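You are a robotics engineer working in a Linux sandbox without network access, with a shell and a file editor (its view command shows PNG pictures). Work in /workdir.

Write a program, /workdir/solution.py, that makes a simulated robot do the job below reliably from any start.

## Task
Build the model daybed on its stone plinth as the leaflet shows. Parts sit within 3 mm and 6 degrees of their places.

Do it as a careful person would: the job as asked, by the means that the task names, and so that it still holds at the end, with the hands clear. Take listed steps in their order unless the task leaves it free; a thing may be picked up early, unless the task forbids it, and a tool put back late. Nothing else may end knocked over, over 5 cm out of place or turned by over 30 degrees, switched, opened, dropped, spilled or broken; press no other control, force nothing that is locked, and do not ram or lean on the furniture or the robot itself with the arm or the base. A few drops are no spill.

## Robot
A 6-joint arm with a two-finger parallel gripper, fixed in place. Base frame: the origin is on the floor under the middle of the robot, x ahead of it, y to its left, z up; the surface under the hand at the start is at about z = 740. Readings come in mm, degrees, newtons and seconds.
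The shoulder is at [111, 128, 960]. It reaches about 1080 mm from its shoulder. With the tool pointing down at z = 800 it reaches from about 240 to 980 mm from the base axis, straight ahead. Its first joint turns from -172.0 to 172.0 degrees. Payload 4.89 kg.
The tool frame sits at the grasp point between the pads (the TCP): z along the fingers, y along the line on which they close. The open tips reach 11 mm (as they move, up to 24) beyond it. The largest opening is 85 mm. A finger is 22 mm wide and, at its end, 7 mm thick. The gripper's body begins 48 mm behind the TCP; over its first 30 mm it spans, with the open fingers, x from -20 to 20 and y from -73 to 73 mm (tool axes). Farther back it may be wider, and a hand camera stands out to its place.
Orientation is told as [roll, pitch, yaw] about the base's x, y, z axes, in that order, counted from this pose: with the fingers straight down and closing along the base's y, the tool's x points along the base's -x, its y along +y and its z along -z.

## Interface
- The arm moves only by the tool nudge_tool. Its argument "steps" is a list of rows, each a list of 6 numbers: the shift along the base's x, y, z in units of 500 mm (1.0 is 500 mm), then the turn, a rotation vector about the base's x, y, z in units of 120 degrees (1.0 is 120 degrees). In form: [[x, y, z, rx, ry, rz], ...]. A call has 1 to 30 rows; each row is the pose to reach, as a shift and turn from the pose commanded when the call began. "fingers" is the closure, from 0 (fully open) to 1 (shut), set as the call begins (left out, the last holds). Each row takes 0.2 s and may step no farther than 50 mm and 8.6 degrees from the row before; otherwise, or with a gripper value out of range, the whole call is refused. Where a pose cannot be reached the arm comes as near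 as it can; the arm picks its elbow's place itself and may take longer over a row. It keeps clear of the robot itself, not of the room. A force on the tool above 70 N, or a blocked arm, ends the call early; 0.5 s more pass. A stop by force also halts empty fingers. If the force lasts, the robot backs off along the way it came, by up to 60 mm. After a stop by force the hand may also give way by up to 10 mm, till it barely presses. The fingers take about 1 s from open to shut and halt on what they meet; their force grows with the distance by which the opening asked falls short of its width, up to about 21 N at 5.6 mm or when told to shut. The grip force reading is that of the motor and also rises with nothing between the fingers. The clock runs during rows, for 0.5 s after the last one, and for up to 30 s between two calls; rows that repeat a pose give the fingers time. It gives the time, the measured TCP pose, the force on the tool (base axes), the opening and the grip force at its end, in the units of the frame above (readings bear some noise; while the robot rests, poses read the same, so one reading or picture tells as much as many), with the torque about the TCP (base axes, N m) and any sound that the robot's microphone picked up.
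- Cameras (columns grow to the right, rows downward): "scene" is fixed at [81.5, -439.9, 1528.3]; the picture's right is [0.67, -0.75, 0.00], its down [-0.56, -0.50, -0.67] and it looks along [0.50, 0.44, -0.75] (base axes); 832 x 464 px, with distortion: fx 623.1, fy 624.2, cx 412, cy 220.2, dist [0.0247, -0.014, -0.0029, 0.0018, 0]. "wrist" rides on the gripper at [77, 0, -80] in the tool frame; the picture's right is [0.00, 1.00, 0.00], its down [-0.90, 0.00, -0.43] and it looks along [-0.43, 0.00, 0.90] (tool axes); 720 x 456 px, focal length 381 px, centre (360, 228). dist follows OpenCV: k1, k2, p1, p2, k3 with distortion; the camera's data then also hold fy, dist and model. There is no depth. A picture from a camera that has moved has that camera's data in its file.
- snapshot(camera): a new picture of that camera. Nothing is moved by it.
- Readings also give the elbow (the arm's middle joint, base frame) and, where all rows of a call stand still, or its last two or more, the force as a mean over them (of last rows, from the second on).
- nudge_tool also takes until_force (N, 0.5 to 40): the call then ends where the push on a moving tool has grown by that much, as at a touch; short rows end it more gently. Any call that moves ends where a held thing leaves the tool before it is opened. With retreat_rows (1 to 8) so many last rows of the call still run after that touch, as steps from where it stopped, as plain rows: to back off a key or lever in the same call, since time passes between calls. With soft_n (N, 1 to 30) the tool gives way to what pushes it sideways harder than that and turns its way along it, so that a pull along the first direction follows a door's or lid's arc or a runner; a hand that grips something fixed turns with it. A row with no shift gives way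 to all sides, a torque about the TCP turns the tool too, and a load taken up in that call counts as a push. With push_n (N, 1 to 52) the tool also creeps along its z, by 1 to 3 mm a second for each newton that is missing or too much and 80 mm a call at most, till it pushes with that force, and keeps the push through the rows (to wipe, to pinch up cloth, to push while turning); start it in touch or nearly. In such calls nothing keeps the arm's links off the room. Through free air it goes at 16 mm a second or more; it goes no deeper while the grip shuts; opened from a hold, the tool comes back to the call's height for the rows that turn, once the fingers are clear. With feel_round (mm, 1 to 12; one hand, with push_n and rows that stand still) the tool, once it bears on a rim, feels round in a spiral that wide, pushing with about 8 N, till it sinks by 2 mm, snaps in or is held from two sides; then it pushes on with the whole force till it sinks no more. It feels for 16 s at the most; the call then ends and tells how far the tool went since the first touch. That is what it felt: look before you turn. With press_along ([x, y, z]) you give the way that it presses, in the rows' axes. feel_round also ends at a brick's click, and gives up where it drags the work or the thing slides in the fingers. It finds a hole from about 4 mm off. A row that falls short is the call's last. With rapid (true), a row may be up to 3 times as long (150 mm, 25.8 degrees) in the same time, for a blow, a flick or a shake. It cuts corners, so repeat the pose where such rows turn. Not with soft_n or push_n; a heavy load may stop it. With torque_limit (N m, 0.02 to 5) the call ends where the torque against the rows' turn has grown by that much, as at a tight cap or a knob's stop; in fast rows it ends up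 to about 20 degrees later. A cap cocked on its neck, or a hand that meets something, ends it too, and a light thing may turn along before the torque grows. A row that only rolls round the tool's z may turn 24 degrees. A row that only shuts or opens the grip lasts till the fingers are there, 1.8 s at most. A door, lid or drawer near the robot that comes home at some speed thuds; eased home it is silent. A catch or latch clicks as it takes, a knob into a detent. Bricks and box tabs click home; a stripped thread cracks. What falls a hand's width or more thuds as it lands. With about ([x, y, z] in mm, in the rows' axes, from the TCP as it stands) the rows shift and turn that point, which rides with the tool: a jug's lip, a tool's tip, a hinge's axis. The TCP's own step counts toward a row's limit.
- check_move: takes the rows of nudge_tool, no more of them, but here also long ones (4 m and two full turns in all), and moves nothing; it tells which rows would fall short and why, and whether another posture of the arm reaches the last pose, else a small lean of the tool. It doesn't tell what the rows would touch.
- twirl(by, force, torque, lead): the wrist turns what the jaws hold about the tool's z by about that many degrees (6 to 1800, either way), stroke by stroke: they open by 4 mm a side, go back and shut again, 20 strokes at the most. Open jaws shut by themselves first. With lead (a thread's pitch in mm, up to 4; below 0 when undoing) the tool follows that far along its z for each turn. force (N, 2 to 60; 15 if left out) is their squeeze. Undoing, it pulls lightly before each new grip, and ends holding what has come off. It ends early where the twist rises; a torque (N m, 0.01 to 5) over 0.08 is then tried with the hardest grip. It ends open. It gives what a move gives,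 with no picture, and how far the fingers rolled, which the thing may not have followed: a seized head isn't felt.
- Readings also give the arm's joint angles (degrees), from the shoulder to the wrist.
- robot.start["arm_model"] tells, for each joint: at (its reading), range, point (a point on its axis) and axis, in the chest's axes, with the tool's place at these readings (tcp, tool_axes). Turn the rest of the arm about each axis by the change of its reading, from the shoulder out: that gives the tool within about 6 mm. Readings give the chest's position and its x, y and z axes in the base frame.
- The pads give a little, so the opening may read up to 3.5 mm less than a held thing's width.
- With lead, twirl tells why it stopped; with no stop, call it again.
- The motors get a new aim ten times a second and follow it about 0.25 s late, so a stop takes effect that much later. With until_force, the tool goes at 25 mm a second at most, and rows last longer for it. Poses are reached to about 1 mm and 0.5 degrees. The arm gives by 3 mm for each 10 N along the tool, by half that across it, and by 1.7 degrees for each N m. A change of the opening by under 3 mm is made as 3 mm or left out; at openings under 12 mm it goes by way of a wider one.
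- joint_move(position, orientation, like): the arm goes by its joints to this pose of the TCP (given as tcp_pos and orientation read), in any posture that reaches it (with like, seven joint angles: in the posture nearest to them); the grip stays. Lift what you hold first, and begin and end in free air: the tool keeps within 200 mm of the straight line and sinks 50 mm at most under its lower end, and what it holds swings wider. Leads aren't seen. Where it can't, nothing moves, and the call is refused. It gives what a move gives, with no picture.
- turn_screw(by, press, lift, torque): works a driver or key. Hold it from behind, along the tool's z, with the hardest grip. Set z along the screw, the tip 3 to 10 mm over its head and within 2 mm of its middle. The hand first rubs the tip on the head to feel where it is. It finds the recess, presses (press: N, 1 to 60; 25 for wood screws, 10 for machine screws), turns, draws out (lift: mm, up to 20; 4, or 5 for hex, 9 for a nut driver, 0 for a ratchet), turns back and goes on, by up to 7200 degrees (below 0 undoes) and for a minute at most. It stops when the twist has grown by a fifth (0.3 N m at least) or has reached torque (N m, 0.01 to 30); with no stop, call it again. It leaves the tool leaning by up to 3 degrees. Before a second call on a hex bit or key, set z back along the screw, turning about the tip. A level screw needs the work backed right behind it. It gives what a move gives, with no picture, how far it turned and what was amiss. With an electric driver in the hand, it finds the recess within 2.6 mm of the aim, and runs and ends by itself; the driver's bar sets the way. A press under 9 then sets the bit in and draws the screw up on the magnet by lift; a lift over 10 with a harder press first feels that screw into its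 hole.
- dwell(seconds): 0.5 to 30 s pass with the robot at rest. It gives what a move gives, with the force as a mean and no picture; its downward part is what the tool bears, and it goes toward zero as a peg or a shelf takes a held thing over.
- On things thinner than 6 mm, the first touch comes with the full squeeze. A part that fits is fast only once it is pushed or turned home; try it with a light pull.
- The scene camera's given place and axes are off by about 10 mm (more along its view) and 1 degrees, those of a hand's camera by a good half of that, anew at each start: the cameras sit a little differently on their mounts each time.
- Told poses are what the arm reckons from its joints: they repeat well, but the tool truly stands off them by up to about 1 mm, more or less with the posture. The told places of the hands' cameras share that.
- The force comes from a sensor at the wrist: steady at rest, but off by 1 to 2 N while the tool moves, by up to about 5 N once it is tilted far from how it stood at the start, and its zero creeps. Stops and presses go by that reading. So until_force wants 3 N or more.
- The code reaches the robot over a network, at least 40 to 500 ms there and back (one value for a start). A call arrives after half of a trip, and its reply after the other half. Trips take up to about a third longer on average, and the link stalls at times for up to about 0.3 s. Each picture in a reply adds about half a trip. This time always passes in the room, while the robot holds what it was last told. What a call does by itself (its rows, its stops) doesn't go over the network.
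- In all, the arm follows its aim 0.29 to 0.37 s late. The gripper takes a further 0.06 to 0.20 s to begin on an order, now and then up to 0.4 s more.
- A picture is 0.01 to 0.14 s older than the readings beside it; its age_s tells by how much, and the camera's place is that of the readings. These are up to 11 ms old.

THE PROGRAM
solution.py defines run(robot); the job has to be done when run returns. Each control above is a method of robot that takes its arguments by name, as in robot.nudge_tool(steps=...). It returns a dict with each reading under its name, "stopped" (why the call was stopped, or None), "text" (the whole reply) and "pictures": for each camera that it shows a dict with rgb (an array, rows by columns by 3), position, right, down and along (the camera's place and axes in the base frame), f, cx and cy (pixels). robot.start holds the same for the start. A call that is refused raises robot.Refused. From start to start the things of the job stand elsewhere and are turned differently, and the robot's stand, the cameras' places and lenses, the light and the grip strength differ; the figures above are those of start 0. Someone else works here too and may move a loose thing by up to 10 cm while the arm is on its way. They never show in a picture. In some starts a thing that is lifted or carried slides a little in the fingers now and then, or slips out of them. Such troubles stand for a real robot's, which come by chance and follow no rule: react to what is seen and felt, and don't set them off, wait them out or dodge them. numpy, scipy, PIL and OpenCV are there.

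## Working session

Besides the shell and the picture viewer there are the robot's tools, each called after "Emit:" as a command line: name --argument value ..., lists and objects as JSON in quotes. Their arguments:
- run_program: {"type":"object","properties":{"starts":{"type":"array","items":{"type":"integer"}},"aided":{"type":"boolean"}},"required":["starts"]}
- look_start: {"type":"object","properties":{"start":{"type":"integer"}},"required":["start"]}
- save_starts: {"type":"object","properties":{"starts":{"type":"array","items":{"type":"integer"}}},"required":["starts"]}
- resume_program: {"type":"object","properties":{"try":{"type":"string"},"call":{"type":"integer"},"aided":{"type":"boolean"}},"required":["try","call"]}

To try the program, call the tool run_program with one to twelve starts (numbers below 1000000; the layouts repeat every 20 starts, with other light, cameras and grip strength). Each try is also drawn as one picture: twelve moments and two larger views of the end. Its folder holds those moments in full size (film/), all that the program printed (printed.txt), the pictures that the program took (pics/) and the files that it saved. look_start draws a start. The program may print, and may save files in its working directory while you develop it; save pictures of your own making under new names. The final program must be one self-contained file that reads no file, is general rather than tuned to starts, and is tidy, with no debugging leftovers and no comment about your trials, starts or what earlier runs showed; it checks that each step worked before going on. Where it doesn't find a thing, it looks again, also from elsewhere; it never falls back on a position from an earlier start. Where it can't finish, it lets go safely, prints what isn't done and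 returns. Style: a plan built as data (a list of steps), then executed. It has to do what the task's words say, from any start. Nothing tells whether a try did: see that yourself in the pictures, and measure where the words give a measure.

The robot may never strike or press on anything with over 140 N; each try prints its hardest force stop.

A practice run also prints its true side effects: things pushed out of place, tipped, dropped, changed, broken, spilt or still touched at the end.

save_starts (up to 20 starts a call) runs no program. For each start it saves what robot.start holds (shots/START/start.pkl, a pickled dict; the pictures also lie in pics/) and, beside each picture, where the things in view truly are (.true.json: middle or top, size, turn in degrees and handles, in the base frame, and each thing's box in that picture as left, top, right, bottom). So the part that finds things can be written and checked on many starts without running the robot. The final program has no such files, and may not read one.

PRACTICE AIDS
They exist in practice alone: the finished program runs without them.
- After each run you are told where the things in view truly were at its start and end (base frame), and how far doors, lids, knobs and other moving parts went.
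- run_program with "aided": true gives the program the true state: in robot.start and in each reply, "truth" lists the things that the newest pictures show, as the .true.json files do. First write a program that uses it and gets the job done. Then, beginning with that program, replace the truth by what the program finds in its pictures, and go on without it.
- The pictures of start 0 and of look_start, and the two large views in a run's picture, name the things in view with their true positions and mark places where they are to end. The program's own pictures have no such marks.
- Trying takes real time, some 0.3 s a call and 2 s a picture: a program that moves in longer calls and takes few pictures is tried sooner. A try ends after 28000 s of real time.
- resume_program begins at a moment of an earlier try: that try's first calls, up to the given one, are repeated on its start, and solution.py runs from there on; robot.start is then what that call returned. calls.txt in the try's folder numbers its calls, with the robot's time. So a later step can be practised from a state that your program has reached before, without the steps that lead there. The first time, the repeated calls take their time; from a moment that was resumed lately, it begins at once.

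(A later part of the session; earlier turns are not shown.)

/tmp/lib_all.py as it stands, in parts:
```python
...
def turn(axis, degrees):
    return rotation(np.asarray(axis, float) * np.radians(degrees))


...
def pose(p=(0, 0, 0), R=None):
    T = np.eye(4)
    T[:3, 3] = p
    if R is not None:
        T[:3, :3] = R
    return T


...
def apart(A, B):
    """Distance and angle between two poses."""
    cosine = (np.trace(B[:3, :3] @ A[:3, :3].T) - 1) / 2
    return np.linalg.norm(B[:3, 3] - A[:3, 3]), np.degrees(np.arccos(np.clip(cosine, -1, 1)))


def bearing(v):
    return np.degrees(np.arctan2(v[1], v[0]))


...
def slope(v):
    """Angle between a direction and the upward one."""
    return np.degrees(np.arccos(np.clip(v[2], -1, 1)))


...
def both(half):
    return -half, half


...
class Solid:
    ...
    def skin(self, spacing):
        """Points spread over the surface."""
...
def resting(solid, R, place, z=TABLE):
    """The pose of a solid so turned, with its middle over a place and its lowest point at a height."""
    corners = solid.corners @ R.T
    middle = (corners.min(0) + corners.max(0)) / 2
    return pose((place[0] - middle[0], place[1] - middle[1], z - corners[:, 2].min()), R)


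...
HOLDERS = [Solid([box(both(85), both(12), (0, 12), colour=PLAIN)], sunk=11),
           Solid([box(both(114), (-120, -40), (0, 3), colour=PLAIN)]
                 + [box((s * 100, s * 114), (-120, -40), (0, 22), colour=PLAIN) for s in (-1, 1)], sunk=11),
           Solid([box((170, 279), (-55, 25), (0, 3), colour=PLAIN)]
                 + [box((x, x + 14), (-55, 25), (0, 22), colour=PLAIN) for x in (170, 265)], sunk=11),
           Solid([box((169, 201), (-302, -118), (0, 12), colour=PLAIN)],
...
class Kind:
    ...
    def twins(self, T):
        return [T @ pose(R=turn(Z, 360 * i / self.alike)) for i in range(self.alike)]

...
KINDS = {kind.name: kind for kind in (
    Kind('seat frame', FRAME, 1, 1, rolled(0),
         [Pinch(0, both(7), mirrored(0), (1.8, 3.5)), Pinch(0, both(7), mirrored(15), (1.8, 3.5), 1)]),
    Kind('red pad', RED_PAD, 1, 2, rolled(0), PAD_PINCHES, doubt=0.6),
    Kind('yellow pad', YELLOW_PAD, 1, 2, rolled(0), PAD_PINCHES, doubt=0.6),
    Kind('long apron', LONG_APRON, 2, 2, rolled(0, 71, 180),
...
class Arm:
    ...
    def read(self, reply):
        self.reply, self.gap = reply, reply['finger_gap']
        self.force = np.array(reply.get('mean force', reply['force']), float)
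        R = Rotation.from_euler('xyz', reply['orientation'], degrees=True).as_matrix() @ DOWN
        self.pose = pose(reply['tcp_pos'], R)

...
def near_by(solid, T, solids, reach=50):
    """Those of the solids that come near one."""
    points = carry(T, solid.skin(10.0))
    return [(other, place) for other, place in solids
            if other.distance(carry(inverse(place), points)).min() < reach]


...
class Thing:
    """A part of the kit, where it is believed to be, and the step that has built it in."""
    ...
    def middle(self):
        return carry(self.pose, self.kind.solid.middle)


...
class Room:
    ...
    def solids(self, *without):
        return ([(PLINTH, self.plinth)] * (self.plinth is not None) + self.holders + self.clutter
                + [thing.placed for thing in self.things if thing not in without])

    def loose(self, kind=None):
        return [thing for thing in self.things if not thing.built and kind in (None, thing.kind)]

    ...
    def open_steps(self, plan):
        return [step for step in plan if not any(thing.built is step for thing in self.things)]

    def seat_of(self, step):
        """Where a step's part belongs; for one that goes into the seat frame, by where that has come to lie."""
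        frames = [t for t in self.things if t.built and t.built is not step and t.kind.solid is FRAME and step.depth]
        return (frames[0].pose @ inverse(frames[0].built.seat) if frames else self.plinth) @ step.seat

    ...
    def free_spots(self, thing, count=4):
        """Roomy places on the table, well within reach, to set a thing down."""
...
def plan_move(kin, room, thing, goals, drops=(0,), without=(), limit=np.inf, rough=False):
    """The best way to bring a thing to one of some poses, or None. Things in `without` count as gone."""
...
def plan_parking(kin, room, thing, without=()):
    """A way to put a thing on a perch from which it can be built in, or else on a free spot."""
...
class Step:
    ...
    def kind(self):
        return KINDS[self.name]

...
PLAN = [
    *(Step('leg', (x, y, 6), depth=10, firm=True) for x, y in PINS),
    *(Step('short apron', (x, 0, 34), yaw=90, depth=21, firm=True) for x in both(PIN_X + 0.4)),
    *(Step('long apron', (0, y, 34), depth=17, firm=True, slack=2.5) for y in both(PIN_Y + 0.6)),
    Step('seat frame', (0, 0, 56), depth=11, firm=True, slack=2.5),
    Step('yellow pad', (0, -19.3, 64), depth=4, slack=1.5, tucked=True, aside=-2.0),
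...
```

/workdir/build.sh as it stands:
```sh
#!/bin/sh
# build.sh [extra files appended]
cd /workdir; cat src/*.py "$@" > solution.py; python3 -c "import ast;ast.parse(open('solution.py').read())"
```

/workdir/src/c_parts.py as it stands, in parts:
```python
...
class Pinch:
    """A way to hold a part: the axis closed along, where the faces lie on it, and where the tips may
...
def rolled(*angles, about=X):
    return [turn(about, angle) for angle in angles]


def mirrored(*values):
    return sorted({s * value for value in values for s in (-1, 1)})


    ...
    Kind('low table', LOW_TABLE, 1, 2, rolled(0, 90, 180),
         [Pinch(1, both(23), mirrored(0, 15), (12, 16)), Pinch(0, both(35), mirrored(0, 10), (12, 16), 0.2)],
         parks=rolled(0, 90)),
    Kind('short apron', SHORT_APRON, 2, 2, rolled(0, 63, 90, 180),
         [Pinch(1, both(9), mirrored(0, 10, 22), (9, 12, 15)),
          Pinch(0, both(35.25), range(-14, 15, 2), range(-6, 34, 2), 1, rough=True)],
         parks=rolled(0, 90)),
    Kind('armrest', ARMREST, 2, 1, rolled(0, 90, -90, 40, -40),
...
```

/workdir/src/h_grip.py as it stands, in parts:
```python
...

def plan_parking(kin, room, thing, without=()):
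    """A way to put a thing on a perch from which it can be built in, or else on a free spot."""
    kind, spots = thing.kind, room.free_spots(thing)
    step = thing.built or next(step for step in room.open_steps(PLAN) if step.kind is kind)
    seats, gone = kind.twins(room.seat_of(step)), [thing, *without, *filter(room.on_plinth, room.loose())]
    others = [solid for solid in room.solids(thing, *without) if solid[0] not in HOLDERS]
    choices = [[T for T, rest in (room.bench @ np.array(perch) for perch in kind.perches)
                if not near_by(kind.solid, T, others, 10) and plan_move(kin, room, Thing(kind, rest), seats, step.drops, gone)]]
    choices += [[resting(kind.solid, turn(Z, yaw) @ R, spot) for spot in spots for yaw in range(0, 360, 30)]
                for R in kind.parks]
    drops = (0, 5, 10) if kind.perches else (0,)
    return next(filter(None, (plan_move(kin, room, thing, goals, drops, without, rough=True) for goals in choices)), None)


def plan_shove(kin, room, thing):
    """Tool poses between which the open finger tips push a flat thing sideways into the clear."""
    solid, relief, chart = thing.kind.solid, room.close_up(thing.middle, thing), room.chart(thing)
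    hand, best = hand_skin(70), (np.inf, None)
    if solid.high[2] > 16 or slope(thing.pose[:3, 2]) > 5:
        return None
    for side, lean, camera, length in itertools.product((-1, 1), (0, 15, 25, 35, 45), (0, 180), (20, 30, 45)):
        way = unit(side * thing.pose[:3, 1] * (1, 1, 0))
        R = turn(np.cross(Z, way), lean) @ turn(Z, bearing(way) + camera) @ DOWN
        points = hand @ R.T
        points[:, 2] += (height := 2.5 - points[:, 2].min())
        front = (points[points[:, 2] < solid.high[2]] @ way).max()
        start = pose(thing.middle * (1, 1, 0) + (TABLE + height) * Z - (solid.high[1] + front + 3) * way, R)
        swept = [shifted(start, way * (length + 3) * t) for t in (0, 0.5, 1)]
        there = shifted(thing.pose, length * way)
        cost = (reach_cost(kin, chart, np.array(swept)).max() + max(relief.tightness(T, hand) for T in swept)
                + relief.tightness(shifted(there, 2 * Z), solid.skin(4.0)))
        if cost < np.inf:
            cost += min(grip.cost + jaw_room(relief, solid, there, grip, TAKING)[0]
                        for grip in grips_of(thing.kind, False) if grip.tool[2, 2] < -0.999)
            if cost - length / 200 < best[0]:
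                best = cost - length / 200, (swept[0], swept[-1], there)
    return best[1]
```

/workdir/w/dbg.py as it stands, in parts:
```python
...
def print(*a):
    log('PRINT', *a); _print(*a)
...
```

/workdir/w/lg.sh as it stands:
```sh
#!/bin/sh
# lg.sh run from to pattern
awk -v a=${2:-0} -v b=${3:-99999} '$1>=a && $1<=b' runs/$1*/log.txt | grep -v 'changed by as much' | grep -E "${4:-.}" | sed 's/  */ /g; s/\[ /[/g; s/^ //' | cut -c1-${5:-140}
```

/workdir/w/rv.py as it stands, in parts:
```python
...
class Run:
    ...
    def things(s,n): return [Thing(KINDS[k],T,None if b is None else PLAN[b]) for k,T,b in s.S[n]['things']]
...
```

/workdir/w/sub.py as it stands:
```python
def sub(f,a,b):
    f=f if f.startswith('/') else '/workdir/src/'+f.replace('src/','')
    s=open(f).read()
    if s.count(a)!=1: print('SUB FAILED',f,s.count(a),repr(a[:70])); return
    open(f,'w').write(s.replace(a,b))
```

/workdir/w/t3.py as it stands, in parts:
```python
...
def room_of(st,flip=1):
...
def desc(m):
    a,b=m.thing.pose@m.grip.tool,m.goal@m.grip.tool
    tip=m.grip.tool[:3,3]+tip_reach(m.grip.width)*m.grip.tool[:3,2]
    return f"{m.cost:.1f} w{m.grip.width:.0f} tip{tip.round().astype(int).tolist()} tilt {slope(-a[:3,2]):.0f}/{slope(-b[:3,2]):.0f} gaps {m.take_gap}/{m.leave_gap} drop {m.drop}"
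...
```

```bash
cd /workdir && timeout 550 python3 w/t3.py 2.9 1 2 4 5 6 7 8 9 2>&1 | tail -50
```

```text
== 1
   short apron NO MOVE [1035. -145.  751.] 0 park: ('3.7 w70 tip[0, -10, 16] tilt 20/20 gaps 85/82 drop 0', 0) shove None
   red pad NO MOVE [745. 594. 746.] 0 park: ('5.6 w37 tip[-70, 0, 8] tilt 30/30 gaps 55/49 drop 0', 0) shove (25, np.float64(48.0))
   time 39
== 2
   red pad 5.1 w37 tip[-50, 0, 8] tilt 0/0 gaps 55/49 drop 5.8
   time 4
== 4
   leg 4.3 w18 tip[-8, 0, 19] tilt 35/30 gaps 30/30 drop 0.0
   short apron NO MOVE [ 778. -248.  749.] 90 park: ('1.5 w70 tip[0, -6, 0] tilt 0/0 gaps 85/82 drop 0', 90) shove None
   red pad 5.6 w37 tip[70, 0, 8] tilt 0/0 gaps 49/49 drop 5.8
   time 4
== 5
   short apron NO MOVE [ 931. -387.  751.] 0 park: ('2.7 w70 tip[0, -4, 18] tilt 10/10 gaps 85/82 drop 0', 0) shove None
   time 5
== 6
   leg 3.9 w18 tip[-8, 0, 19] tilt 42/30 gaps 36/30 drop 0.0
   short apron NO MOVE [952. -97. 753.] 177 park: ('7.4 w70 tip[0, 4, 10] tilt 27/60 gaps 85/82 drop 0', 90) shove None
   red pad NO MOVE [645. 541. 746.] 0 park: None shove (25, np.float64(48.0))
   time 7
== 7
   short apron NO MOVE [ 468. -914.  751.] 0 park: ('3.7 w70 tip[0, -10, 16] tilt 20/20 gaps 85/82 drop 0', 0) shove None
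   short apron NO MOVE [ 433. -749.  754.] 53 park: ('5.1 w70 tip[0, 6, 18] tilt 13/40 gaps 85/82 drop 0', 0) shove None
   red pad NO MOVE [ 833. -209.  746.] 0 park: ('3.5 w37 tip[-70, 0, 6] tilt 20/20 gaps 55/49 drop 0', 0) shove (25, np.float64(48.0))
   time 10
== 8
   short apron NO MOVE [758.  10. 751.] 180 park: ('7.1 w70 tip[0, 4, 10] tilt 30/60 gaps 85/82 drop 0', 90) shove None
   red pad 5.7 w37 tip[70, 0, 8] tilt 0/0 gaps 49/49 drop 5.8
   time 7
== 9
   short apron NO MOVE [ 952. -249.  748.] 63 park: ('5.1 w70 tip[0, 6, 18] tilt 33/30 gaps 85/82 drop 0', 0) shove None
   red pad NO MOVE [723. 444. 746.] 0 park: None shove (25, np.float64(48.0))
   time 6
```

```bash
cd /workdir && cat > w/t12.py <<'EOF'
exec(open('/workdir/w/t3.py').read().split("if __name__")[0])
room,kin=room_of(4)
k=KINDS['short apron']
th=[t for t in room.things if t.kind is k and abs(slope(t.pose[:3,2])-90)<5][0]
print(th.pose, th.middle, [ (t.kind.name,t.middle.round()) for t in room.things if np.linalg.norm(t.middle-th.middle)<130])
spots=room.free_spots(th); print(spots)
for roll in (90,-90,63,180):
  for yaw in range(0,180,30):
    th.pose=resting(k.solid,turn(Z,yaw)@turn(X,roll),spots[0])
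    m=plan_parking(kin,room,th)
    m2=plan_move(kin,room,th,k.twins(room.seat_of(PLAN[4])))
    print(roll,yaw,m and (desc(m),round(slope(m.goal[:3,2]))), m2 and desc(m2))
EOF
python3 w/t12.py; grep -A22 -E '^(==|start|layout)? ?4\b' w/all.txt | head -30
```

```text
[[  -0.63   -0.      0.78  769.45]
 [   0.78   -0.      0.63 -254.92]
 [   0.      1.      0.    749.  ]
 [   0.      0.      0.      1.  ]] [ 778. -248.  749.] [('leg', array([ 781., -151.,  773.])), ('short apron', array([ 778., -248.,  749.])), ('short apron', array([ 876., -246.,  751.]))]
[array([ 364., -392.,  740.]), array([ 400., -280.,  740.]), array([ 344., -324.,  740.]), array([328., 416., 740.])]
90 0 ('7.1 w70 tip[0, 6, 18] tilt 50/40 gaps 85/82 drop 0', 0) None
90 30 ('7.1 w70 tip[0, 6, 18] tilt 50/40 gaps 85/82 drop 0', 0) None
90 60 ('1.5 w70 tip[0, -4, 0] tilt 0/0 gaps 85/82 drop 0', 90) None
90 90 ('1.5 w70 tip[0, -6, 0] tilt 0/0 gaps 85/82 drop 0', 90) None
90 120 ('7.5 w70 tip[0, 6, 18] tilt 50/40 gaps 85/82 drop 0', 0) None
90 150 ('7.1 w70 tip[0, 6, 18] tilt 50/40 gaps 85/82 drop 0', 0) None
-90 0 ('7.5 w70 tip[0, -10, 14] tilt 40/50 gaps 85/82 drop 0', 0) None
-90 30 ('8.3 w70 tip[0, 2, 28] tilt 30/60 gaps 85/82 drop 0', 0) None
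-90 60 ('7.5 w70 tip[0, -10, 14] tilt 40/50 gaps 85/82 drop 0', 0) None
-90 90 ('7.1 w70 tip[0, -6, 18] tilt 50/40 gaps 85/82 drop 0', 0) None
-90 120 ('7.1 w70 tip[0, -6, 18] tilt 50/40 gaps 85/82 drop 0', 0) None
-90 150 ('7.1 w70 tip[0, -6, 18] tilt 50/40 gaps 85/82 drop 0', 0) None
63 0 ('4.8 w70 tip[0, 10, 16] tilt 43/20 gaps 85/82 drop 0', 0) None
63 30 ('4.8 w70 tip[0, 10, 16] tilt 43/20 gaps 85/82 drop 0', 0) None
63 60 ('5.0 w70 tip[0, 6, 18] tilt 23/40 gaps 85/82 drop 0', 0) None
63 90 ('5.0 w70 tip[0, 6, 18] tilt 23/40 gaps 85/82 drop 0', 0) None
63 120 ('4.8 w70 tip[0, 0, 20] tilt 43/20 gaps 85/82 drop 0', 0) None
63 150 ('4.8 w70 tip[0, 10, 16] tilt 43/20 gaps 85/82 drop 0', 0) None
180 0 ('7.4 w70 tip[0, -2, 2] tilt 60/30 gaps 85/82 drop 0', 90) None
180 30 ('7.4 w70 tip[0, -2, 2] tilt 60/30 gaps 85/82 drop 0', 90) None
180 60 None None
180 90 None None
180 120 ('7.3 w70 tip[0, 2, 6] tilt 40/50 gaps 85/82 drop 0', 90) None
180 150 ('7.1 w70 tip[0, 4, 10] tilt 30/60 gaps 85/82 drop 0', 90) None
== 4 [545.9, 126.3, 1039.9] [0.0, 0.0, 0.0] [ 136.8 -594.1 1403.5] 380.8 None [-0.0, 0.0, 960.0] [60.0, 0.0, 0.0]
   stone plinth [576.0, 97.0, 748.0] [260.0, 140.0, 16.0] -91.0 0 [740.0, 756.0] 
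   model leg [475.0, -84.0, 770.0] [18.0, 18.0, 61.0] -109.0 0 [740.0, 801.0] 
   model leg [452.0, 41.0, 770.0] [18.0, 18.0, 61.0] -37.0 0 [740.0, 801.0] 
   model leg [781.0, -151.0, 773.0] [18.0, 18.0, 61.0] -158.0 0 [743.0, 804.0] 
   model leg [732.0, -94.0, 757.0] [18.0, 18.0, 61.0] 2.0 65 [736.0, 778.0] 
   short apron [778.0, -248.0, 749.0] [108.0, 18.0, 22.0] 129.0 90 [740.0, 758.0] 
   long apron [700.0, 83.0, 756.0] [226.0, 18.0, 22.0] -90.0 0 [745.0, 767.0] 
   short apron [876.0, -246.0, 751.0] [108.0, 18.0, 22.0] -81.0 0 [740.0, 762.0] 
   long apron [750.0, 83.0, 756.0] [226.0, 18.0, 22.0] -90.0 0 [745.0, 767.0] 
   seat frame [609.0, 314.0, 746.0] [230.0, 112.0, 12.0] -1.0 0 [740.0, 752.0] 
   yellow model pad [550.0, 416.0, 746.0] [193.0, 37.0, 12.0] 3.0 0 [740.0, 752.0] 
   red model pad [558.0, 485.0, 746.0] [193.0, 37.0, 12.0] -1.0 0 [740.0, 752.0] 
   model backrest [805.0, 83.0, 764.0] [220.0, 8.0, 45.0] -90.0 0 [742.0, 787.0] 
   model armrest [555.0, -166.0, 760.0] [94.0, 8.0, 36.0] 0.0 0 [742.0, 778.0] 
   model armrest [555.0, -212.0, 760.0] [94.0, 8.0, 36.0] 0.0 0 [742.0, 778.0] 
   model bolster [742.0, -58.0, 747.0] [16.0, 70.0, 15.0] -89.0 0 [740.0, 755.0] 
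== 5 [562.7, -280.8, 1024.4] [0.0, 0.0, 0.0] [  333.7 -1000.9  1766.4] 380.8 None [-0.0, 0.1, 959.7] [60.0, 0.0, 0.0]
   stone plinth [681.0, -12.0, 748.0] [260.0, 140.0, 16.0] -90.0 0 [740.0, 756.0] 
   model leg [580.0, -94.0, 770.0] [18.0, 18.0, 61.0] 111.0 0 [740.0, 801.0] 
   model leg [740.0, -400.0, 770.0] [18.0, 18.0, 61.0] 18.0 0 [740.0, 801.0] 
   model leg [426.0, -62.0, 770.0] [18.0, 18.0, 61.0] 172.0 0 [740.0, 801.0] 
   model leg [547.0, -46.0, 770.0] [18.0, 18.0, 61.0] 126.0 0 [740.0, 801.0] 
```

```bash
cd /workdir && awk '/^==/{s=$2} /apron|leg|table|rest|pad|frame|bolster|cushion/{ n=split($0,a,"] "); split(a[3],b," "); if (b[2]>3) print s,$0}' w/all.txt | cut -c1-110; cat > w/t12.py <<'EOF'
exec(open('/workdir/w/t3.py').read().split("if __name__")[0])
room,kin=room_of(0)
k=KINDS['long apron']
th=[t for t in room.things if t.kind is k][0]
spots=room.free_spots(th); print(spots)
for yaw in (0,60,90):
    th.pose=resting(k.solid,turn(Z,yaw)@turn(X,180),spots[0])
    for roll in (71,100,110,121,130,140):
        goals=[resting(k.solid, turn(Z, y) @ turn(X,roll), spot) for spot in spots for y in range(0, 360, 30)]
        m=plan_move(kin,room,th,goals,(0,5,10,15),rough=True)
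        print(yaw,roll,m and desc(m))
P=k.solid.skin(1.0); print(P.mean(0))
EOF
python3 w/t12.py
```

```text
1    short apron [916.0, -129.0, 756.0] [108.0, 18.0, 22.0] -125.0 9 [737.0, 775.0] 
4    model leg [732.0, -94.0, 757.0] [18.0, 18.0, 61.0] 2.0 65 [736.0, 778.0] 
4    short apron [778.0, -248.0, 749.0] [108.0, 18.0, 22.0] 129.0 90 [740.0, 758.0] 
6    model leg [716.0, 2.0, 755.0] [18.0, 18.0, 61.0] 100.0 72 [737.0, 773.0] 
6    short apron [952.0, -97.0, 753.0] [108.0, 18.0, 22.0] -9.0 177 [739.0, 767.0] 
7    short apron [433.0, -749.0, 754.0] [108.0, 18.0, 22.0] 39.0 53 [733.0, 774.0] 
8    short apron [758.0, 10.0, 751.0] [108.0, 18.0, 22.0] -7.0 180 [740.0, 762.0] 
8    short apron [878.0, -81.0, 757.0] [108.0, 18.0, 22.0] 129.0 7 [741.0, 774.0] 
9    short apron [952.0, -249.0, 748.0] [108.0, 18.0, 22.0] -85.0 63 [735.0, 761.0] 
13    model leg [466.0, -715.0, 749.0] [18.0, 18.0, 61.0] -146.0 90 [740.0, 758.0] 
18    model leg [312.0, -587.0, 764.0] [18.0, 18.0, 61.0] -35.0 45 [736.0, 792.0] 
[array([ 360., -288.,  740.]), array([352., 396., 740.]), array([ 356., -216.,  740.]), array([ 348., -376.,  740.])]
0 71 None
0 100 None
0 110 None
0 121 12.3 w18 tip[0, 0, 20] tilt 0/59 gaps 36/30 drop 15
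0 130 9.4 w18 tip[0, 0, 20] tilt 0/50 gaps 36/24 drop 10
0 140 8.1 w18 tip[0, 0, 20] tilt 0/40 gaps 36/30 drop 10
60 71 None
60 100 None
60 110 None
60 121 12.3 w18 tip[0, 0, 20] tilt 0/59 gaps 36/30 drop 15
60 130 9.4 w18 tip[0, 0, 20] tilt 0/50 gaps 36/24 drop 10
60 140 8.1 w18 tip[0, 0, 20] tilt 0/40 gaps 36/30 drop 10
90 71 None
90 100 None
90 110 None
90 121 12.3 w18 tip[0, 0, 20] tilt 0/59 gaps 36/30 drop 15
90 130 9.4 w18 tip[0, 0, 20] tilt 0/50 gaps 36/24 drop 10
90 140 8.1 w18 tip[0, 0, 20] tilt 0/40 gaps 36/30 drop 10
[ 0.12  0.09 14.86]
```

```bash
cd /workdir && cat w/sub.py && python3 - <<'EOF'
s=open('src/h_grip.py').read()
a=s.index('def plan_parking'); b=s.index('def plan_shove')
new='''def plan_parking(kin, room, thing, without=()):
    """A way to put a thing on a perch or a free spot, if may be so that it can be got further from there."""
    kind, spots = thing.kind, room.free_spots(thing)
    step = thing.built or next(step for step in room.open_steps(PLAN) if step.kind is kind)
    seats, gone = kind.twins(room.seat_of(step)), [thing, *without, *filter(room.on_plinth, room.loose())]
    others = [solid for solid in room.solids(thing, *without) if solid[0] not in HOLDERS]
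    drops = (0, 5, 10, 15) if kind.perches else (0,)
    better = [T for T, rest in (room.bench @ np.array(perch) for perch in kind.perches)
              if not near_by(kind.solid, T, others, 10)
              and plan_move(kin, room, Thing(kind, rest), seats, step.drops, gone)]
    move, fallback = plan_move(kin, room, thing, better, drops, without, rough=True), None
    if move:
        return move
    for R in kind.parks:
        stage = goals = [resting(kind.solid, turn(Z, yaw) @ R, spot) for spot in spots for yaw in range(0, 360, 30)]
        while move := plan_move(kin, room, thing, goals, drops, without, rough=True):
            parked, fallback = Thing(kind, move.goal), fallback or move
            if (plan_move(kin, room, parked, seats, step.drops, gone)
                    or plan_move(kin, room, parked, better, drops, gone, rough=True)):
                return move
            goals = [T for T in goals if apart(T, move.goal)[1] > 1]
        better += stage
    return fallback


'''
open('src/h_grip.py','w').write(s[:a]+new+s[b:])
EOF
cat > w/t12.py <<'EOF'
exec(open('/workdir/w/t3.py').read().split("if __name__")[0])
room,kin=room_of(4)
for name,rolls in (('short apron',(90,180)),('long apron',(71,180)),('low table',(90,180))):
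 k=KINDS[name]
 th=[t for t in room.things if t.kind is k]
 th=th[0] if th else Thing(k,pose((600,-300,740)))
 if th not in room.things: room.things.append(th)
 spots=room.free_spots(th); old=th.pose
 for roll in rolls:
  for yaw in (0,60,90):
    th.pose=resting(k.solid,turn(Z,yaw)@turn(X,roll),spots[0]); t0=time.time()
    m=plan_parking(kin,room,th)
    print(name,roll,yaw,m and (desc(m),round(slope(m.goal[:3,2])),round(bearing(m.goal[:3,0]))),round(time.time()-t0,1))
 th.pose=old
EOF
python3 w/t12.py
```

```text
def sub(f,a,b):
    f=f if f.startswith('/') else '/workdir/src/'+f.replace('src/','')
    s=open(f).read()
    if s.count(a)!=1: print('SUB FAILED',f,s.count(a),repr(a[:70])); return
    open(f,'w').write(s.replace(a,b))
short apron 90 0 ('7.1 w70 tip[0, 6, 18] tilt 50/40 gaps 85/82 drop 0', 0, -60) 13.8
short apron 90 60 ('1.5 w70 tip[0, -4, 0] tilt 0/0 gaps 85/82 drop 0', 90, 0) 0.8
short apron 90 90 ('1.5 w70 tip[0, -6, 0] tilt 0/0 gaps 85/82 drop 0', 90, -60) 0.8
short apron 180 0 ('7.4 w70 tip[0, -2, 2] tilt 60/30 gaps 85/82 drop 0', 90, 0) 2.2
short apron 180 60 None 0.7
short apron 180 90 None 0.6
long apron 71 0 ('1.7 w24 tip[19, -5, 10] tilt 0/0 gaps 42/36 drop 0', 71, 30) 12.6
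long apron 71 60 ('1.7 w24 tip[19, -5, 10] tilt 0/0 gaps 42/36 drop 0', 71, 180) 13.5
long apron 71 90 ('1.7 w24 tip[19, -5, 10] tilt 0/0 gaps 42/36 drop 0', 71, 120) 13.0
long apron 180 0 ('12.3 w18 tip[0, 0, 20] tilt 0/59 gaps 36/30 drop 15', 121, 150) 9.6
long apron 180 60 ('12.3 w18 tip[0, 0, 20] tilt 0/59 gaps 36/30 drop 15', 121, 120) 7.5
long apron 180 90 ('12.3 w18 tip[0, 0, 20] tilt 0/59 gaps 36/30 drop 15', 121, -90) 7.6
low table 90 0 ('5.6 w70 tip[0, -10, 12] tilt 50/40 gaps 85/82 drop 0', 0, -30) 1.4
low table 90 60 ('0.7 w70 tip[0, -10, 12] tilt 0/0 gaps 85/82 drop 0', 90, 120) 0.5
low table 90 90 ('0.7 w70 tip[0, -10, 16] tilt 0/0 gaps 85/82 drop 0', 90, 120) 0.4
low table 180 0 None 0.2
low table 180 60 None 0.2
low table 180 90 None 0.2
```

```bash
cd /workdir && python3 - <<'EOF'
exec(open('w/sub.py').read())
sub('c_parts.py','''         [Pinch(1, both(23), mirrored(0, 15), (12, 16)), Pinch(0, both(35), mirrored(0, 10), (12, 16), 0.2)],
         parks=rolled(0, 90)),''','''         [Pinch(1, both(23), mirrored(0, 15), (12, 16)), Pinch(0, both(35), mirrored(0, 10), (12, 16), 0.2),
          Pinch(0, both(35), range(-24, 25, 6), (15, 18, 21, 24, 27), 1, rough=True)],
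         parks=rolled(0, 90, 180)),''')
sub('c_parts.py','''range(-6, 34, 2), 1, rough=True)],
         parks=rolled(0, 90)),''','''range(-6, 34, 2), 1, rough=True)],
         parks=rolled(0, 90, 180)),''')
EOF
sed -i "s/(('short apron',(90,180)),('long apron',(71,180)),/(('short apron',(180,)),/" w/t12.py; python3 w/t12.py; ./build.sh w/dbg.py
```

```text
short apron 180 0 ('7.4 w70 tip[0, -2, 2] tilt 60/30 gaps 85/82 drop 0', 90, 0) 13.1
short apron 180 60 ('0.4 w18 tip[0, 0, 15] tilt 0/0 gaps 36/30 drop 0', 180, 60) 3.1
short apron 180 90 ('0.4 w18 tip[0, 0, 15] tilt 0/0 gaps 36/30 drop 0', 180, 0) 2.6
low table 90 0 ('5.6 w70 tip[0, -10, 12] tilt 50/40 gaps 85/82 drop 0', 0, 60) 3.9
low table 90 60 ('0.7 w70 tip[0, -10, 12] tilt 0/0 gaps 85/82 drop 0', 90, 0) 1.1
low table 90 90 ('0.7 w70 tip[0, -10, 12] tilt 0/0 gaps 85/82 drop 0', 90, 120) 1.3
low table 180 0 ('2.1 w70 tip[0, 0, 21] tilt 0/0 gaps 85/82 drop 0', 180, -90) 7.0
low table 180 60 ('2.1 w70 tip[0, 0, 21] tilt 0/0 gaps 85/82 drop 0', 180, 90) 6.7
low table 180 90 ('2.1 w70 tip[0, 0, 21] tilt 0/0 gaps 85/82 drop 0', 180, 120) 7.0
```

Emit:
run_program --starts '[24,26,28,27]'

```text
start 24: the program ran to its end; ended at 1131 s after 612 calls; force stops 0; side effects: none; picture: runs/015_start24/film.png
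truly, at the start (base frame, mm): stone plinth middle [576.0, 97.0, 748.0], turned -91.0 degrees; model leg middle [475.0, -84.0, 770.0], turned -109.0 degrees; model leg middle [452.0, 41.0, 770.0], turned -37.0 degrees; model leg middle [781.0, -151.0, 773.0], turned -158.0 degrees; model leg middle [732.0, -94.0, 757.0], turned 2.0 degrees; short apron middle [778.0, -248.0, 749.0], turned 129.0 degrees; long apron middle [700.0, 83.0, 756.0], turned -90.0 degrees; short apron middle [876.0, -246.0, 751.0], turned -81.0 degrees; long apron middle [750.0, 83.0, 756.0], turned -90.0 degrees; seat frame middle [609.0, 314.0, 746.0], turned -1.0 degrees; yellow model pad middle [550.0, 416.0, 746.0], turned 3.0 degrees; red model pad middle [558.0, 485.0, 746.0], turned -1.0 degrees; model backrest middle [805.0, 83.0, 764.0], turned -90.0 degrees; model armrest middle [555.0, -166.0, 760.0], turned 0.0 degrees; model armrest middle [555.0, -212.0, 760.0], turned 0.0 degrees; model bolster middle [742.0, -58.0, 747.0], turned -89.0 degrees
truly, at the end (base frame, mm): stone plinth middle [576.0, 97.0, 748.0], turned -91.0 degrees; model leg middle [529.0, -6.0, 776.0], turned -91.0 degrees; model leg middle [533.0, 202.0, 776.0], turned 89.0 degrees; model leg middle [619.0, -8.0, 776.0], turned -1.0 degrees; short apron middle [574.0, -7.0, 785.0], turned 179.0 degrees; seat frame middle [576.0, 97.0, 802.0], turned -91.0 degrees; yellow model pad middle [556.0, 98.0, 810.0], turned 89.0 degrees; red model pad middle [594.0, 97.0, 810.0], turned -91.0 degrees; model backrest middle [623.0, 96.0, 820.0], turned -91.0 degrees; model armrest middle [569.0, -9.0, 816.0], turned -1.0 degrees; model armrest middle [572.0, 203.0, 816.0], turned -1.0 degrees; model bolster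 middle [574.0, 12.0, 823.0], turned -91.0 degrees; model cushion middle [575.0, 47.0, 823.0], turned 89.0 degrees; model bolster middle [577.0, 183.0, 823.0], turned -91.0 degrees; model cushion middle [577.0, 148.0, 823.0], turned -90.0 degrees; model table middle [575.0, 97.0, 828.0], turned -91.0 degrees
Trying again: the cushion is not where it was
Trying again: the cushion is not where it was
Trying again: the cushion is not where it was
Trying again: the cushion is not where it was
Trying again: the cushion is not where it was
Trying again: the cushion is not where it was
Trying again: the cushion is not where it was
Trying again: the cushion is not where it was

start 26: the program ran to its end; ended at 1050 s after 621 calls; force stops 0; side effects: none; picture: runs/015_start26/film.png
truly, at the start (base frame, mm): stone plinth middle [675.0, 146.0, 748.0], turned -92.0 degrees; model leg middle [757.0, -147.0, 770.0], turned 30.0 degrees; model leg middle [818.0, -177.0, 770.0], turned 78.0 degrees; model leg middle [572.0, -53.0, 770.0], turned -87.0 degrees; model leg middle [716.0, 2.0, 755.0], turned 100.0 degrees; short apron middle [865.0, -92.0, 761.0], turned -90.0 degrees; long apron middle [800.0, 133.0, 756.0], turned -90.0 degrees; short apron middle [952.0, -97.0, 753.0], turned -9.0 degrees; long apron middle [523.0, 76.0, 751.0], turned -61.0 degrees; seat frame middle [724.0, 357.0, 746.0], turned 0.0 degrees; yellow model pad middle [819.0, 462.0, 746.0], turned -3.0 degrees; red model pad middle [645.0, 541.0, 746.0], turned 0.0 degrees; model backrest middle [905.0, 133.0, 764.0], turned -90.0 degrees; model armrest middle [655.0, -116.0, 760.0], turned 0.0 degrees; model armrest middle [655.0, -162.0, 760.0], turned 0.0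 degrees; model bolster middle [508.0, -166.0, 747.0], turned -149.0 degrees
truly, at the end (base frame, mm): stone plinth middle [675.0, 146.0, 748.0], turned -92.0 degrees; model leg middle [628.0, 44.0, 776.0], turned 89.0 degrees; model leg middle [632.0, 251.0, 776.0], turned -2.0 degrees; model leg middle [718.0, 41.0, 776.0], turned 88.0 degrees; long apron middle [630.0, 147.0, 785.0], turned 89.0 degrees; short apron middle [673.0, 43.0, 785.0], turned -1.0 degrees; seat frame middle [674.0, 146.0, 802.0], turned -91.0 degrees; yellow model pad middle [655.0, 147.0, 810.0], turned 89.0 degrees; red model pad middle [693.0, 145.0, 810.0], turned -91.0 degrees; model backrest middle [721.0, 145.0, 820.0], turned -91.0 degrees; model armrest middle [667.0, 40.0, 816.0], turned -1.0 degrees; model armrest middle [671.0, 252.0, 816.0], turned -1.0 degrees; model bolster middle [672.0, 60.0, 823.0], turned -91.0 degrees; model cushion middle [674.0, 97.0, 823.0], turned 0.0 degrees; model bolster middle [676.0, 232.0, 823.0], turned -91.0 degrees; model cushion middle [676.0, 197.0, 823.0], turned 89.0 degrees
Trying again: the leg is not in the fingers
Trying again: the arm was stopped on its way
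Trying again: the long apron is not in the fingers
Trying again: the bolster is not where it was

start 28: the program ran to its end; ended at 1119 s after 577 calls; force stops 0; side effects: none; picture: runs/015_start28/film.png
truly, at the start (base frame, mm): stone plinth middle [525.0, 137.0, 748.0], turned 130.0 degrees; model leg middle [543.0, -120.0, 770.0], turned 119.0 degrees; model leg middle [694.0, 145.0, 770.0], turned -89.0 degrees; model leg middle [583.0, -208.0, 770.0], turned 55.0 degrees; model leg middle [703.0, -90.0, 770.0], turned -96.0 degrees; short apron middle [758.0, 10.0, 751.0], turned -7.0 degrees; long apron middle [800.0, 133.0, 756.0], turned -90.0 degrees; short apron middle [878.0, -81.0, 757.0], turned 129.0 degrees; long apron middle [850.0, 133.0, 756.0], turned -90.0 degrees; seat frame middle [767.0, 368.0, 746.0], turned 1.0 degrees; yellow model pad middle [697.0, 475.0, 746.0], turned -2.0 degrees; red model pad middle [697.0, 538.0, 746.0], turned -4.0 degrees; model backrest middle [905.0, 133.0, 764.0], turned -90.0 degrees; model armrest middle [655.0, -116.0, 760.0], turned 0.0 degrees; model armrest middle [655.0, -162.0, 760.0], turned 0.0 degrees; model bolster middle [783.0, -121.0, 747.0], turned -63.0 degrees
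truly, at the end (base frame, mm): stone plinth middle [525.0, 137.0, 748.0], turned 130.0 degrees; model leg middle [626.0, 85.0, 776.0], turned 130.0 degrees; model leg middle [424.0, 188.0, 776.0], turned 130.0 degrees; model leg middle [557.0, 28.0, 776.0], turned -51.0 degrees; long apron middle [490.0, 108.0, 785.0], turned -50.0 degrees; seat frame middle [525.0, 136.0, 802.0], turned -51.0 degrees; yellow model pad middle [511.0, 123.0, 810.0], turned -51.0 degrees; red model pad middle [540.0, 148.0, 810.0], turned -51.0 degrees; model backrest middle [562.0, 166.0, 820.0], turned -51.0 degrees; model armrest middle [455.0, 215.0, 816.0], turned 39.0 degrees; model armrest middle [589.0, 51.0, 816.0], turned 40.0 degrees; model bolster middle [580.0, 70.0, 823.0], turned -50.0 degrees; model cushion middle [557.0, 97.0, 823.0], turned -140.0 degrees; model bolster middle [471.0, 203.0, 823.0], turned 129.0 degrees; model cushion middle [494.0, 175.0, 823.0], turned -50.0 degrees; model table middle [525.0, 136.0, 828.0], turned -51.0 degrees
Trying again: there is no clear way
Trying again: the short apron is not where it was
Trying again: the short apron is not in the fingers

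start 27: the program ran to its end; ended at 1046 s after 538 calls; force stops 0; side effects: none; picture: runs/015_start27/film.png
truly, at the start (base frame, mm): stone plinth middle [508.0, -461.0, 748.0], turned -135.0 degrees; model leg middle [270.0, -776.0, 770.0], turned 33.0 degrees; model leg middle [564.0, -832.0, 770.0], turned 30.0 degrees; model leg middle [304.0, -807.0, 770.0], turned 115.0 degrees; model leg middle [423.0, -399.0, 770.0], turned -43.0 degrees; short apron middle [468.0, -914.0, 751.0], turned -158.0 degrees; long apron middle [369.0, -300.0, 751.0], turned -173.0 degrees; short apron middle [433.0, -749.0, 754.0], turned 39.0 degrees; long apron middle [624.0, -578.0, 756.0], turned -135.0 degrees; seat frame middle [698.0, -359.0, 746.0], turned -45.0 degrees; yellow model pad middle [722.0, -208.0, 746.0], turned 128.0 degrees; red model pad middle [833.0, -209.0, 746.0], turned -39.0 degrees; model backrest middle [663.0, -617.0, 764.0], turned -135.0 degrees; model armrest middle [310.0, -616.0, 760.0], turned -45.0 degrees; model armrest middle [278.0, -648.0, 760.0], turned -45.0 degrees; model bolster middle [205.0, -490.0, 747.0], turned -74.0 degrees
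truly, at the end (base frame, mm): stone plinth middle [508.0, -461.0, 748.0], turned -135.0 degrees; model leg middle [466.0, -567.0, 776.0], turned -45.0 degrees; model leg middle [402.0, -503.0, 776.0], turned -135.0 degrees; model leg middle [549.0, -356.0, 776.0], turned 135.0 degrees; short apron middle [434.0, -535.0, 785.0], turned -45.0 degrees; long apron middle [475.0, -430.0, 785.0], turned 45.0 degrees; seat frame middle [507.0, -461.0, 802.0], turned -135.0 degrees; yellow model pad middle [492.0, -448.0, 810.0], turned 45.0 degrees; red model pad middle [520.0, -475.0, 810.0], turned -135.0 degrees; model backrest middle [540.0, -495.0, 820.0], turned 45.0 degrees; model armrest middle [429.0, -533.0, 816.0], turned -45.0 degrees; model armrest middle [579.0, -383.0, 816.0], turned -45.0 degrees; model bolster middle [446.0, -523.0, 823.0], turned 45.0 degrees; model cushion middle [472.0, -496.0, 823.0], turned 135.0 degrees; model bolster middle [568.0, -400.0, 823.0], turned -135.0 degrees; model cushion middle [541.0, -426.0, 823.0], turned 135.0 degrees
Trying again: the arm was stopped on its way
Trying again: the arm was stopped on its way
Trying again: the bolster is not where it was
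Trying again: the low table is not in the fingers
```

```bash
cd /workdir; for r in 015_start24 015_start26 015_start28 015_start27; do echo == $r; w/lg.sh $r 0 9999 'None|PRINT|stopped|park|shove|set down|!|found.*tilt [1-9][0-9]|missing \[.+\]|END' 170; done
```

```text
== 015_start24
83.9 #028 found short apron [778.11 -247.94 749. ] -51 tilt 90 0.67
83.9 #028 found leg [731.96 -93.85 756.41] 1 tilt 65 0.73
197.0 #044 STEP leg (104.00 45.00 6) None
197.0 #044 park leg from [732. -94. 756.] cost 3.5 w18 tip[-8, 0, 24] tilt 25/40 gaps 36/30 drop 0
218.2 #047 set down 0.15 [-1.2 -0.3 2.3]
289.6 #061 STEP short apron (104.40 0 34) None
289.6 #061 park short apron from [778. -248. 749.] cost 1.9 w70 tip[0, -6, 30] tilt 0/0 gaps 85/82 drop 0
319.5 #064 set down 0.62 [0.5 -0.3 0.9]
339.5 #068 STEP short apron (104.40 0 34) None
339.5 #068 park short apron from [379. 203. 749.] cost 7.4 w70 tip[0, 6, 18] tilt 60/30 gaps 85/82 drop 0
365.0 #071 set down -0.64 [-0.7 0.3 -0.1]
585.5 #115 shove
745.5 #140 PRINT Trying again: the cushion is not where it was
765.0 #145 PRINT Trying again: the cushion is not where it was
783.6 #150 PRINT Trying again: the cushion is not where it was
802.6 #155 PRINT Trying again: the cushion is not where it was
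856.1 #165 PRINT Trying again: the cushion is not where it was
874.0 #170 PRINT Trying again: the cushion is not where it was
893.3 #175 PRINT Trying again: the cushion is not where it was
911.5 #180 PRINT Trying again: the cushion is not where it was
1130.4 #224 END cpu 152.49
== 015_start26
72.4 #028 found short apron [953.37 -96.49 751.84] 172 tilt 177 0.97
72.4 #028 found leg [716.4 2.53 754.05] 100 tilt 72 0.77
114.6 #030 !stopped stopped in row 19: the held thing left the tool; the commanded pose is now the measured one
114.6 #030 !travel [0.02 -0.52 -0.03 0.01 -0. -0. ] [-0.3 -0.7 -0.4] t: 114.6
114.6 #030 !lost leg [632.43 251.38 800.38] goal [632.36 251.84 745.82] gap 0.00
116.3 #030 PRINT Trying again: the leg is not in the fingers
131.6 #034 found leg [631.57 183.68 764.32] -1 tilt 90 0.88
131.6 #034 STEP leg (-104.00 -45.00 6) None
131.6 #034 park leg from [632. 184. 764.] cost 5.3 w18 tip[0, 0, 19] tilt 40/50 gaps 36/30 drop 0
154.1 #037 set down -0.79 [1.8 2.1 -0.2]
305.5 #069 STEP short apron (104.40 0 34) None
305.5 #069 park short apron from [953. -96. 752.] cost 0.8 w18 tip[0, 0, 15] tilt 7/10 gaps 36/30 drop 0
334.6 #072 set down -0.65 [0.4 -0.4 0.9]
352.2 #076 STEP short apron (104.40 0 34) None
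352.2 #076 park short apron from [433. 443. 751.] cost 7.2 w70 tip[0, 4, 10] tilt 30/60 gaps 85/82 drop 0
369.4 #078 !travel [-1.02 2.41 -0.49 0.06 -0.02 -0.02] [-3.5 -2.7 2. ] t: 369.4
369.4 #078 PRINT Trying again: the arm was stopped on its way
379.9 #079 set down 0.00 [-1.6 -1.8 2.2]
383.1 #079 STEP short apron (104.40 0 34) None
383.1 #079 park short apron from [435. 443. 752.] cost 7.5 w70 tip[0, 4, 10] tilt 35/60 gaps 85/82 drop 0
403.7 #082 set down -0.20 [-1.3 -1.9 3.2]
420.2 #086 STEP short apron (104.40 0 34) None
420.2 #086 park short apron from [463. -342. 749.] cost 7.1 w70 tip[0, 6, 18] tilt 50/40 gaps 85/82 drop 0
441.7 #089 set down 3.28 [-2.3 -2.9 0.5]
458.5 #093 STEP short apron (104.40 0 34) None
458.5 #093 park short apron from [472. 389. 746.] cost 5.5 w70 tip[0, -4, 20] tilt 36/30 gaps 85/82 drop 0
478.5 #096 set down -0.03 [-1.5 -1.3 1.8]
538.0 #107 !stopped stopped in row 21: the held thing left the tool; the commanded pose is now the measured one
538.0 #107 !travel [58.81 21.93 39.98 0. 0. -1.06] [0.9 -0.4 0.3] t: 538.0
538.0 #107 !lost long apron [722.25 149.31 856.31] goal [628.94 148.52 774.19] gap 0.00
539.6 #107 PRINT Trying again: the long apron is not in the fingers
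717.4 #146 STEP red pad (0 18.60 64) None
717.4 #146 shove
810.0 #162 PRINT Trying again: the bolster is not where it was
1050.3 #214 END cpu 142.48
== 015_start28
95.2 #028 found short apron [758.42 8.98 751. ] 172 tilt 180 0.95
282.5 #056 STEP short apron (104.40 0 34) None
282.5 #056 park short apron from [758. 9. 751.] cost 0.4 w18 tip[0, 0, 15] tilt 0/0 gaps 36/30 drop 0
313.4 #059 set down -0.29 [0.1 -0.4 0.7]
333.6 #063 STEP short apron (104.40 0 34) None
333.6 #063 park short apron from [420. -356. 751.] cost 7.2 w70 tip[0, 4, 10] tilt 30/60 gaps 85/82 drop 0
357.0 #066 set down -0.49 [-0.9 -0.5 1.8]
375.7 #070 STEP short apron (104.40 0 34) None
375.7 #070 park short apron from [417. -357. 749.] cost 7.4 w70 tip[0, 6, 18] tilt 50/40 gaps 85/82 drop 0
391.4 #072 PRINT Trying again: there is no clear way
399.9 #073 set down 0.20 [3.1 0.1 0.8]
403.7 #073 STEP short apron (104.40 0 34) None
403.7 #073 park short apron from [416. -357. 751.] cost 2.2 w70 tip[0, -4, 0] tilt 13/10 gaps 85/82 drop 0
411.2 #074 PRINT Trying again: the short apron is not where it was
426.0 #078 STEP short apron (104.40 0 34) None
426.0 #078 park short apron from [416. -357. 749.] cost 7.4 w70 tip[0, 6, 18] tilt 50/40 gaps 85/82 drop 0
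439.9 #079 !lost short apron [416.3 -356.66 749.19] goal [428. 460. 740.] gap 0.00
444.4 #079 PRINT Trying again: the short apron is not in the fingers
464.8 #083 found short apron [383.74 -375.19 746.81] -172 tilt 63 0.96
464.8 #083 STEP short apron (104.40 0 34) None
464.8 #083 park short apron from [384. -375. 747.] cost 4.9 w70 tip[0, 6, 18] tilt 43/20 gaps 85/82 drop 0
489.6 #086 set down -1.82 [-0.7 -0.3 0.4]
507.9 #090 found short apron [412.35 -359. 747.14] -60 tilt 63 0.89
507.9 #090 STEP short apron (104.40 0 34) None
507.9 #090 park short apron from [412. -359. 747.] cost 4.8 w70 tip[0, 10, 16] tilt 43/20 gaps 85/82 drop 0
532.8 #093 set down -0.53 [1.6 0.3 0.5]
738.7 #129 STEP red pad (0 18.60 64) None
738.7 #129 shove
1119.1 #194 END cpu 132.68
== 015_start27
86.7 #028 found short apron [432.18 -750.01 753.04] -141 tilt 55 0.76
248.3 #049 STEP short apron (-104.40 0 34) None
248.3 #049 park short apron from [466. -914. 751.] cost 3.7 w70 tip[0, 10, 16] tilt 20/20 gaps 85/82 drop 0
275.9 #051 !travel [56.73 34.71 0.48 -0. -0. 0. ] [0.7 -0.7 -0.5] t: 275.9
275.9 #051 PRINT Trying again: the arm was stopped on its way
287.4 #052 set down 0.10 [0.6 -0.9 0.4]
290.9 #052 STEP short apron (-104.40 0 34) None
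290.9 #052 park short apron from [468. -916. 750.] cost 3.8 w70 tip[0, 10, 16] tilt 20/20 gaps 85/82 drop 0
305.8 #054 !travel [58.81 36.61 -0.39 0. -0. -0. ] [1. -0.4 -0.4] t: 305.8
305.8 #054 PRINT Trying again: the arm was stopped on its way
315.6 #055 set down 0.88 [0.2 0.1 4.1]
319.1 #055 STEP short apron (-104.40 0 34) None
319.1 #055 park short apron from [469. -916. 750.] cost 3.9 w70 tip[0, 10, 16] tilt 19/20 gaps 85/82 drop 0
341.8 #058 set down -0.73 [0.5 -0.5 0.5]
388.9 #069 STEP short apron (104.40 0 34) None
388.9 #069 park short apron from [432. -750. 753.] cost 4.6 w70 tip[0, 0, 20] tilt 36/20 gaps 85/82 drop 0
422.7 #072 set down -1.05 [0.3 -0.3 0.1]
640.9 #111 STEP red pad (0 18.60 64) None
640.9 #111 shove
742.6 #126 PRINT Trying again: the bolster is not where it was
796.7 #136 !lost low table [215.93 -705.79 751.48] goal [506.39 -461.71 815.58] gap 0.00
801.0 #136 PRINT Trying again: the low table is not in the fingers
1046.0 #180 END cpu 140.32
```

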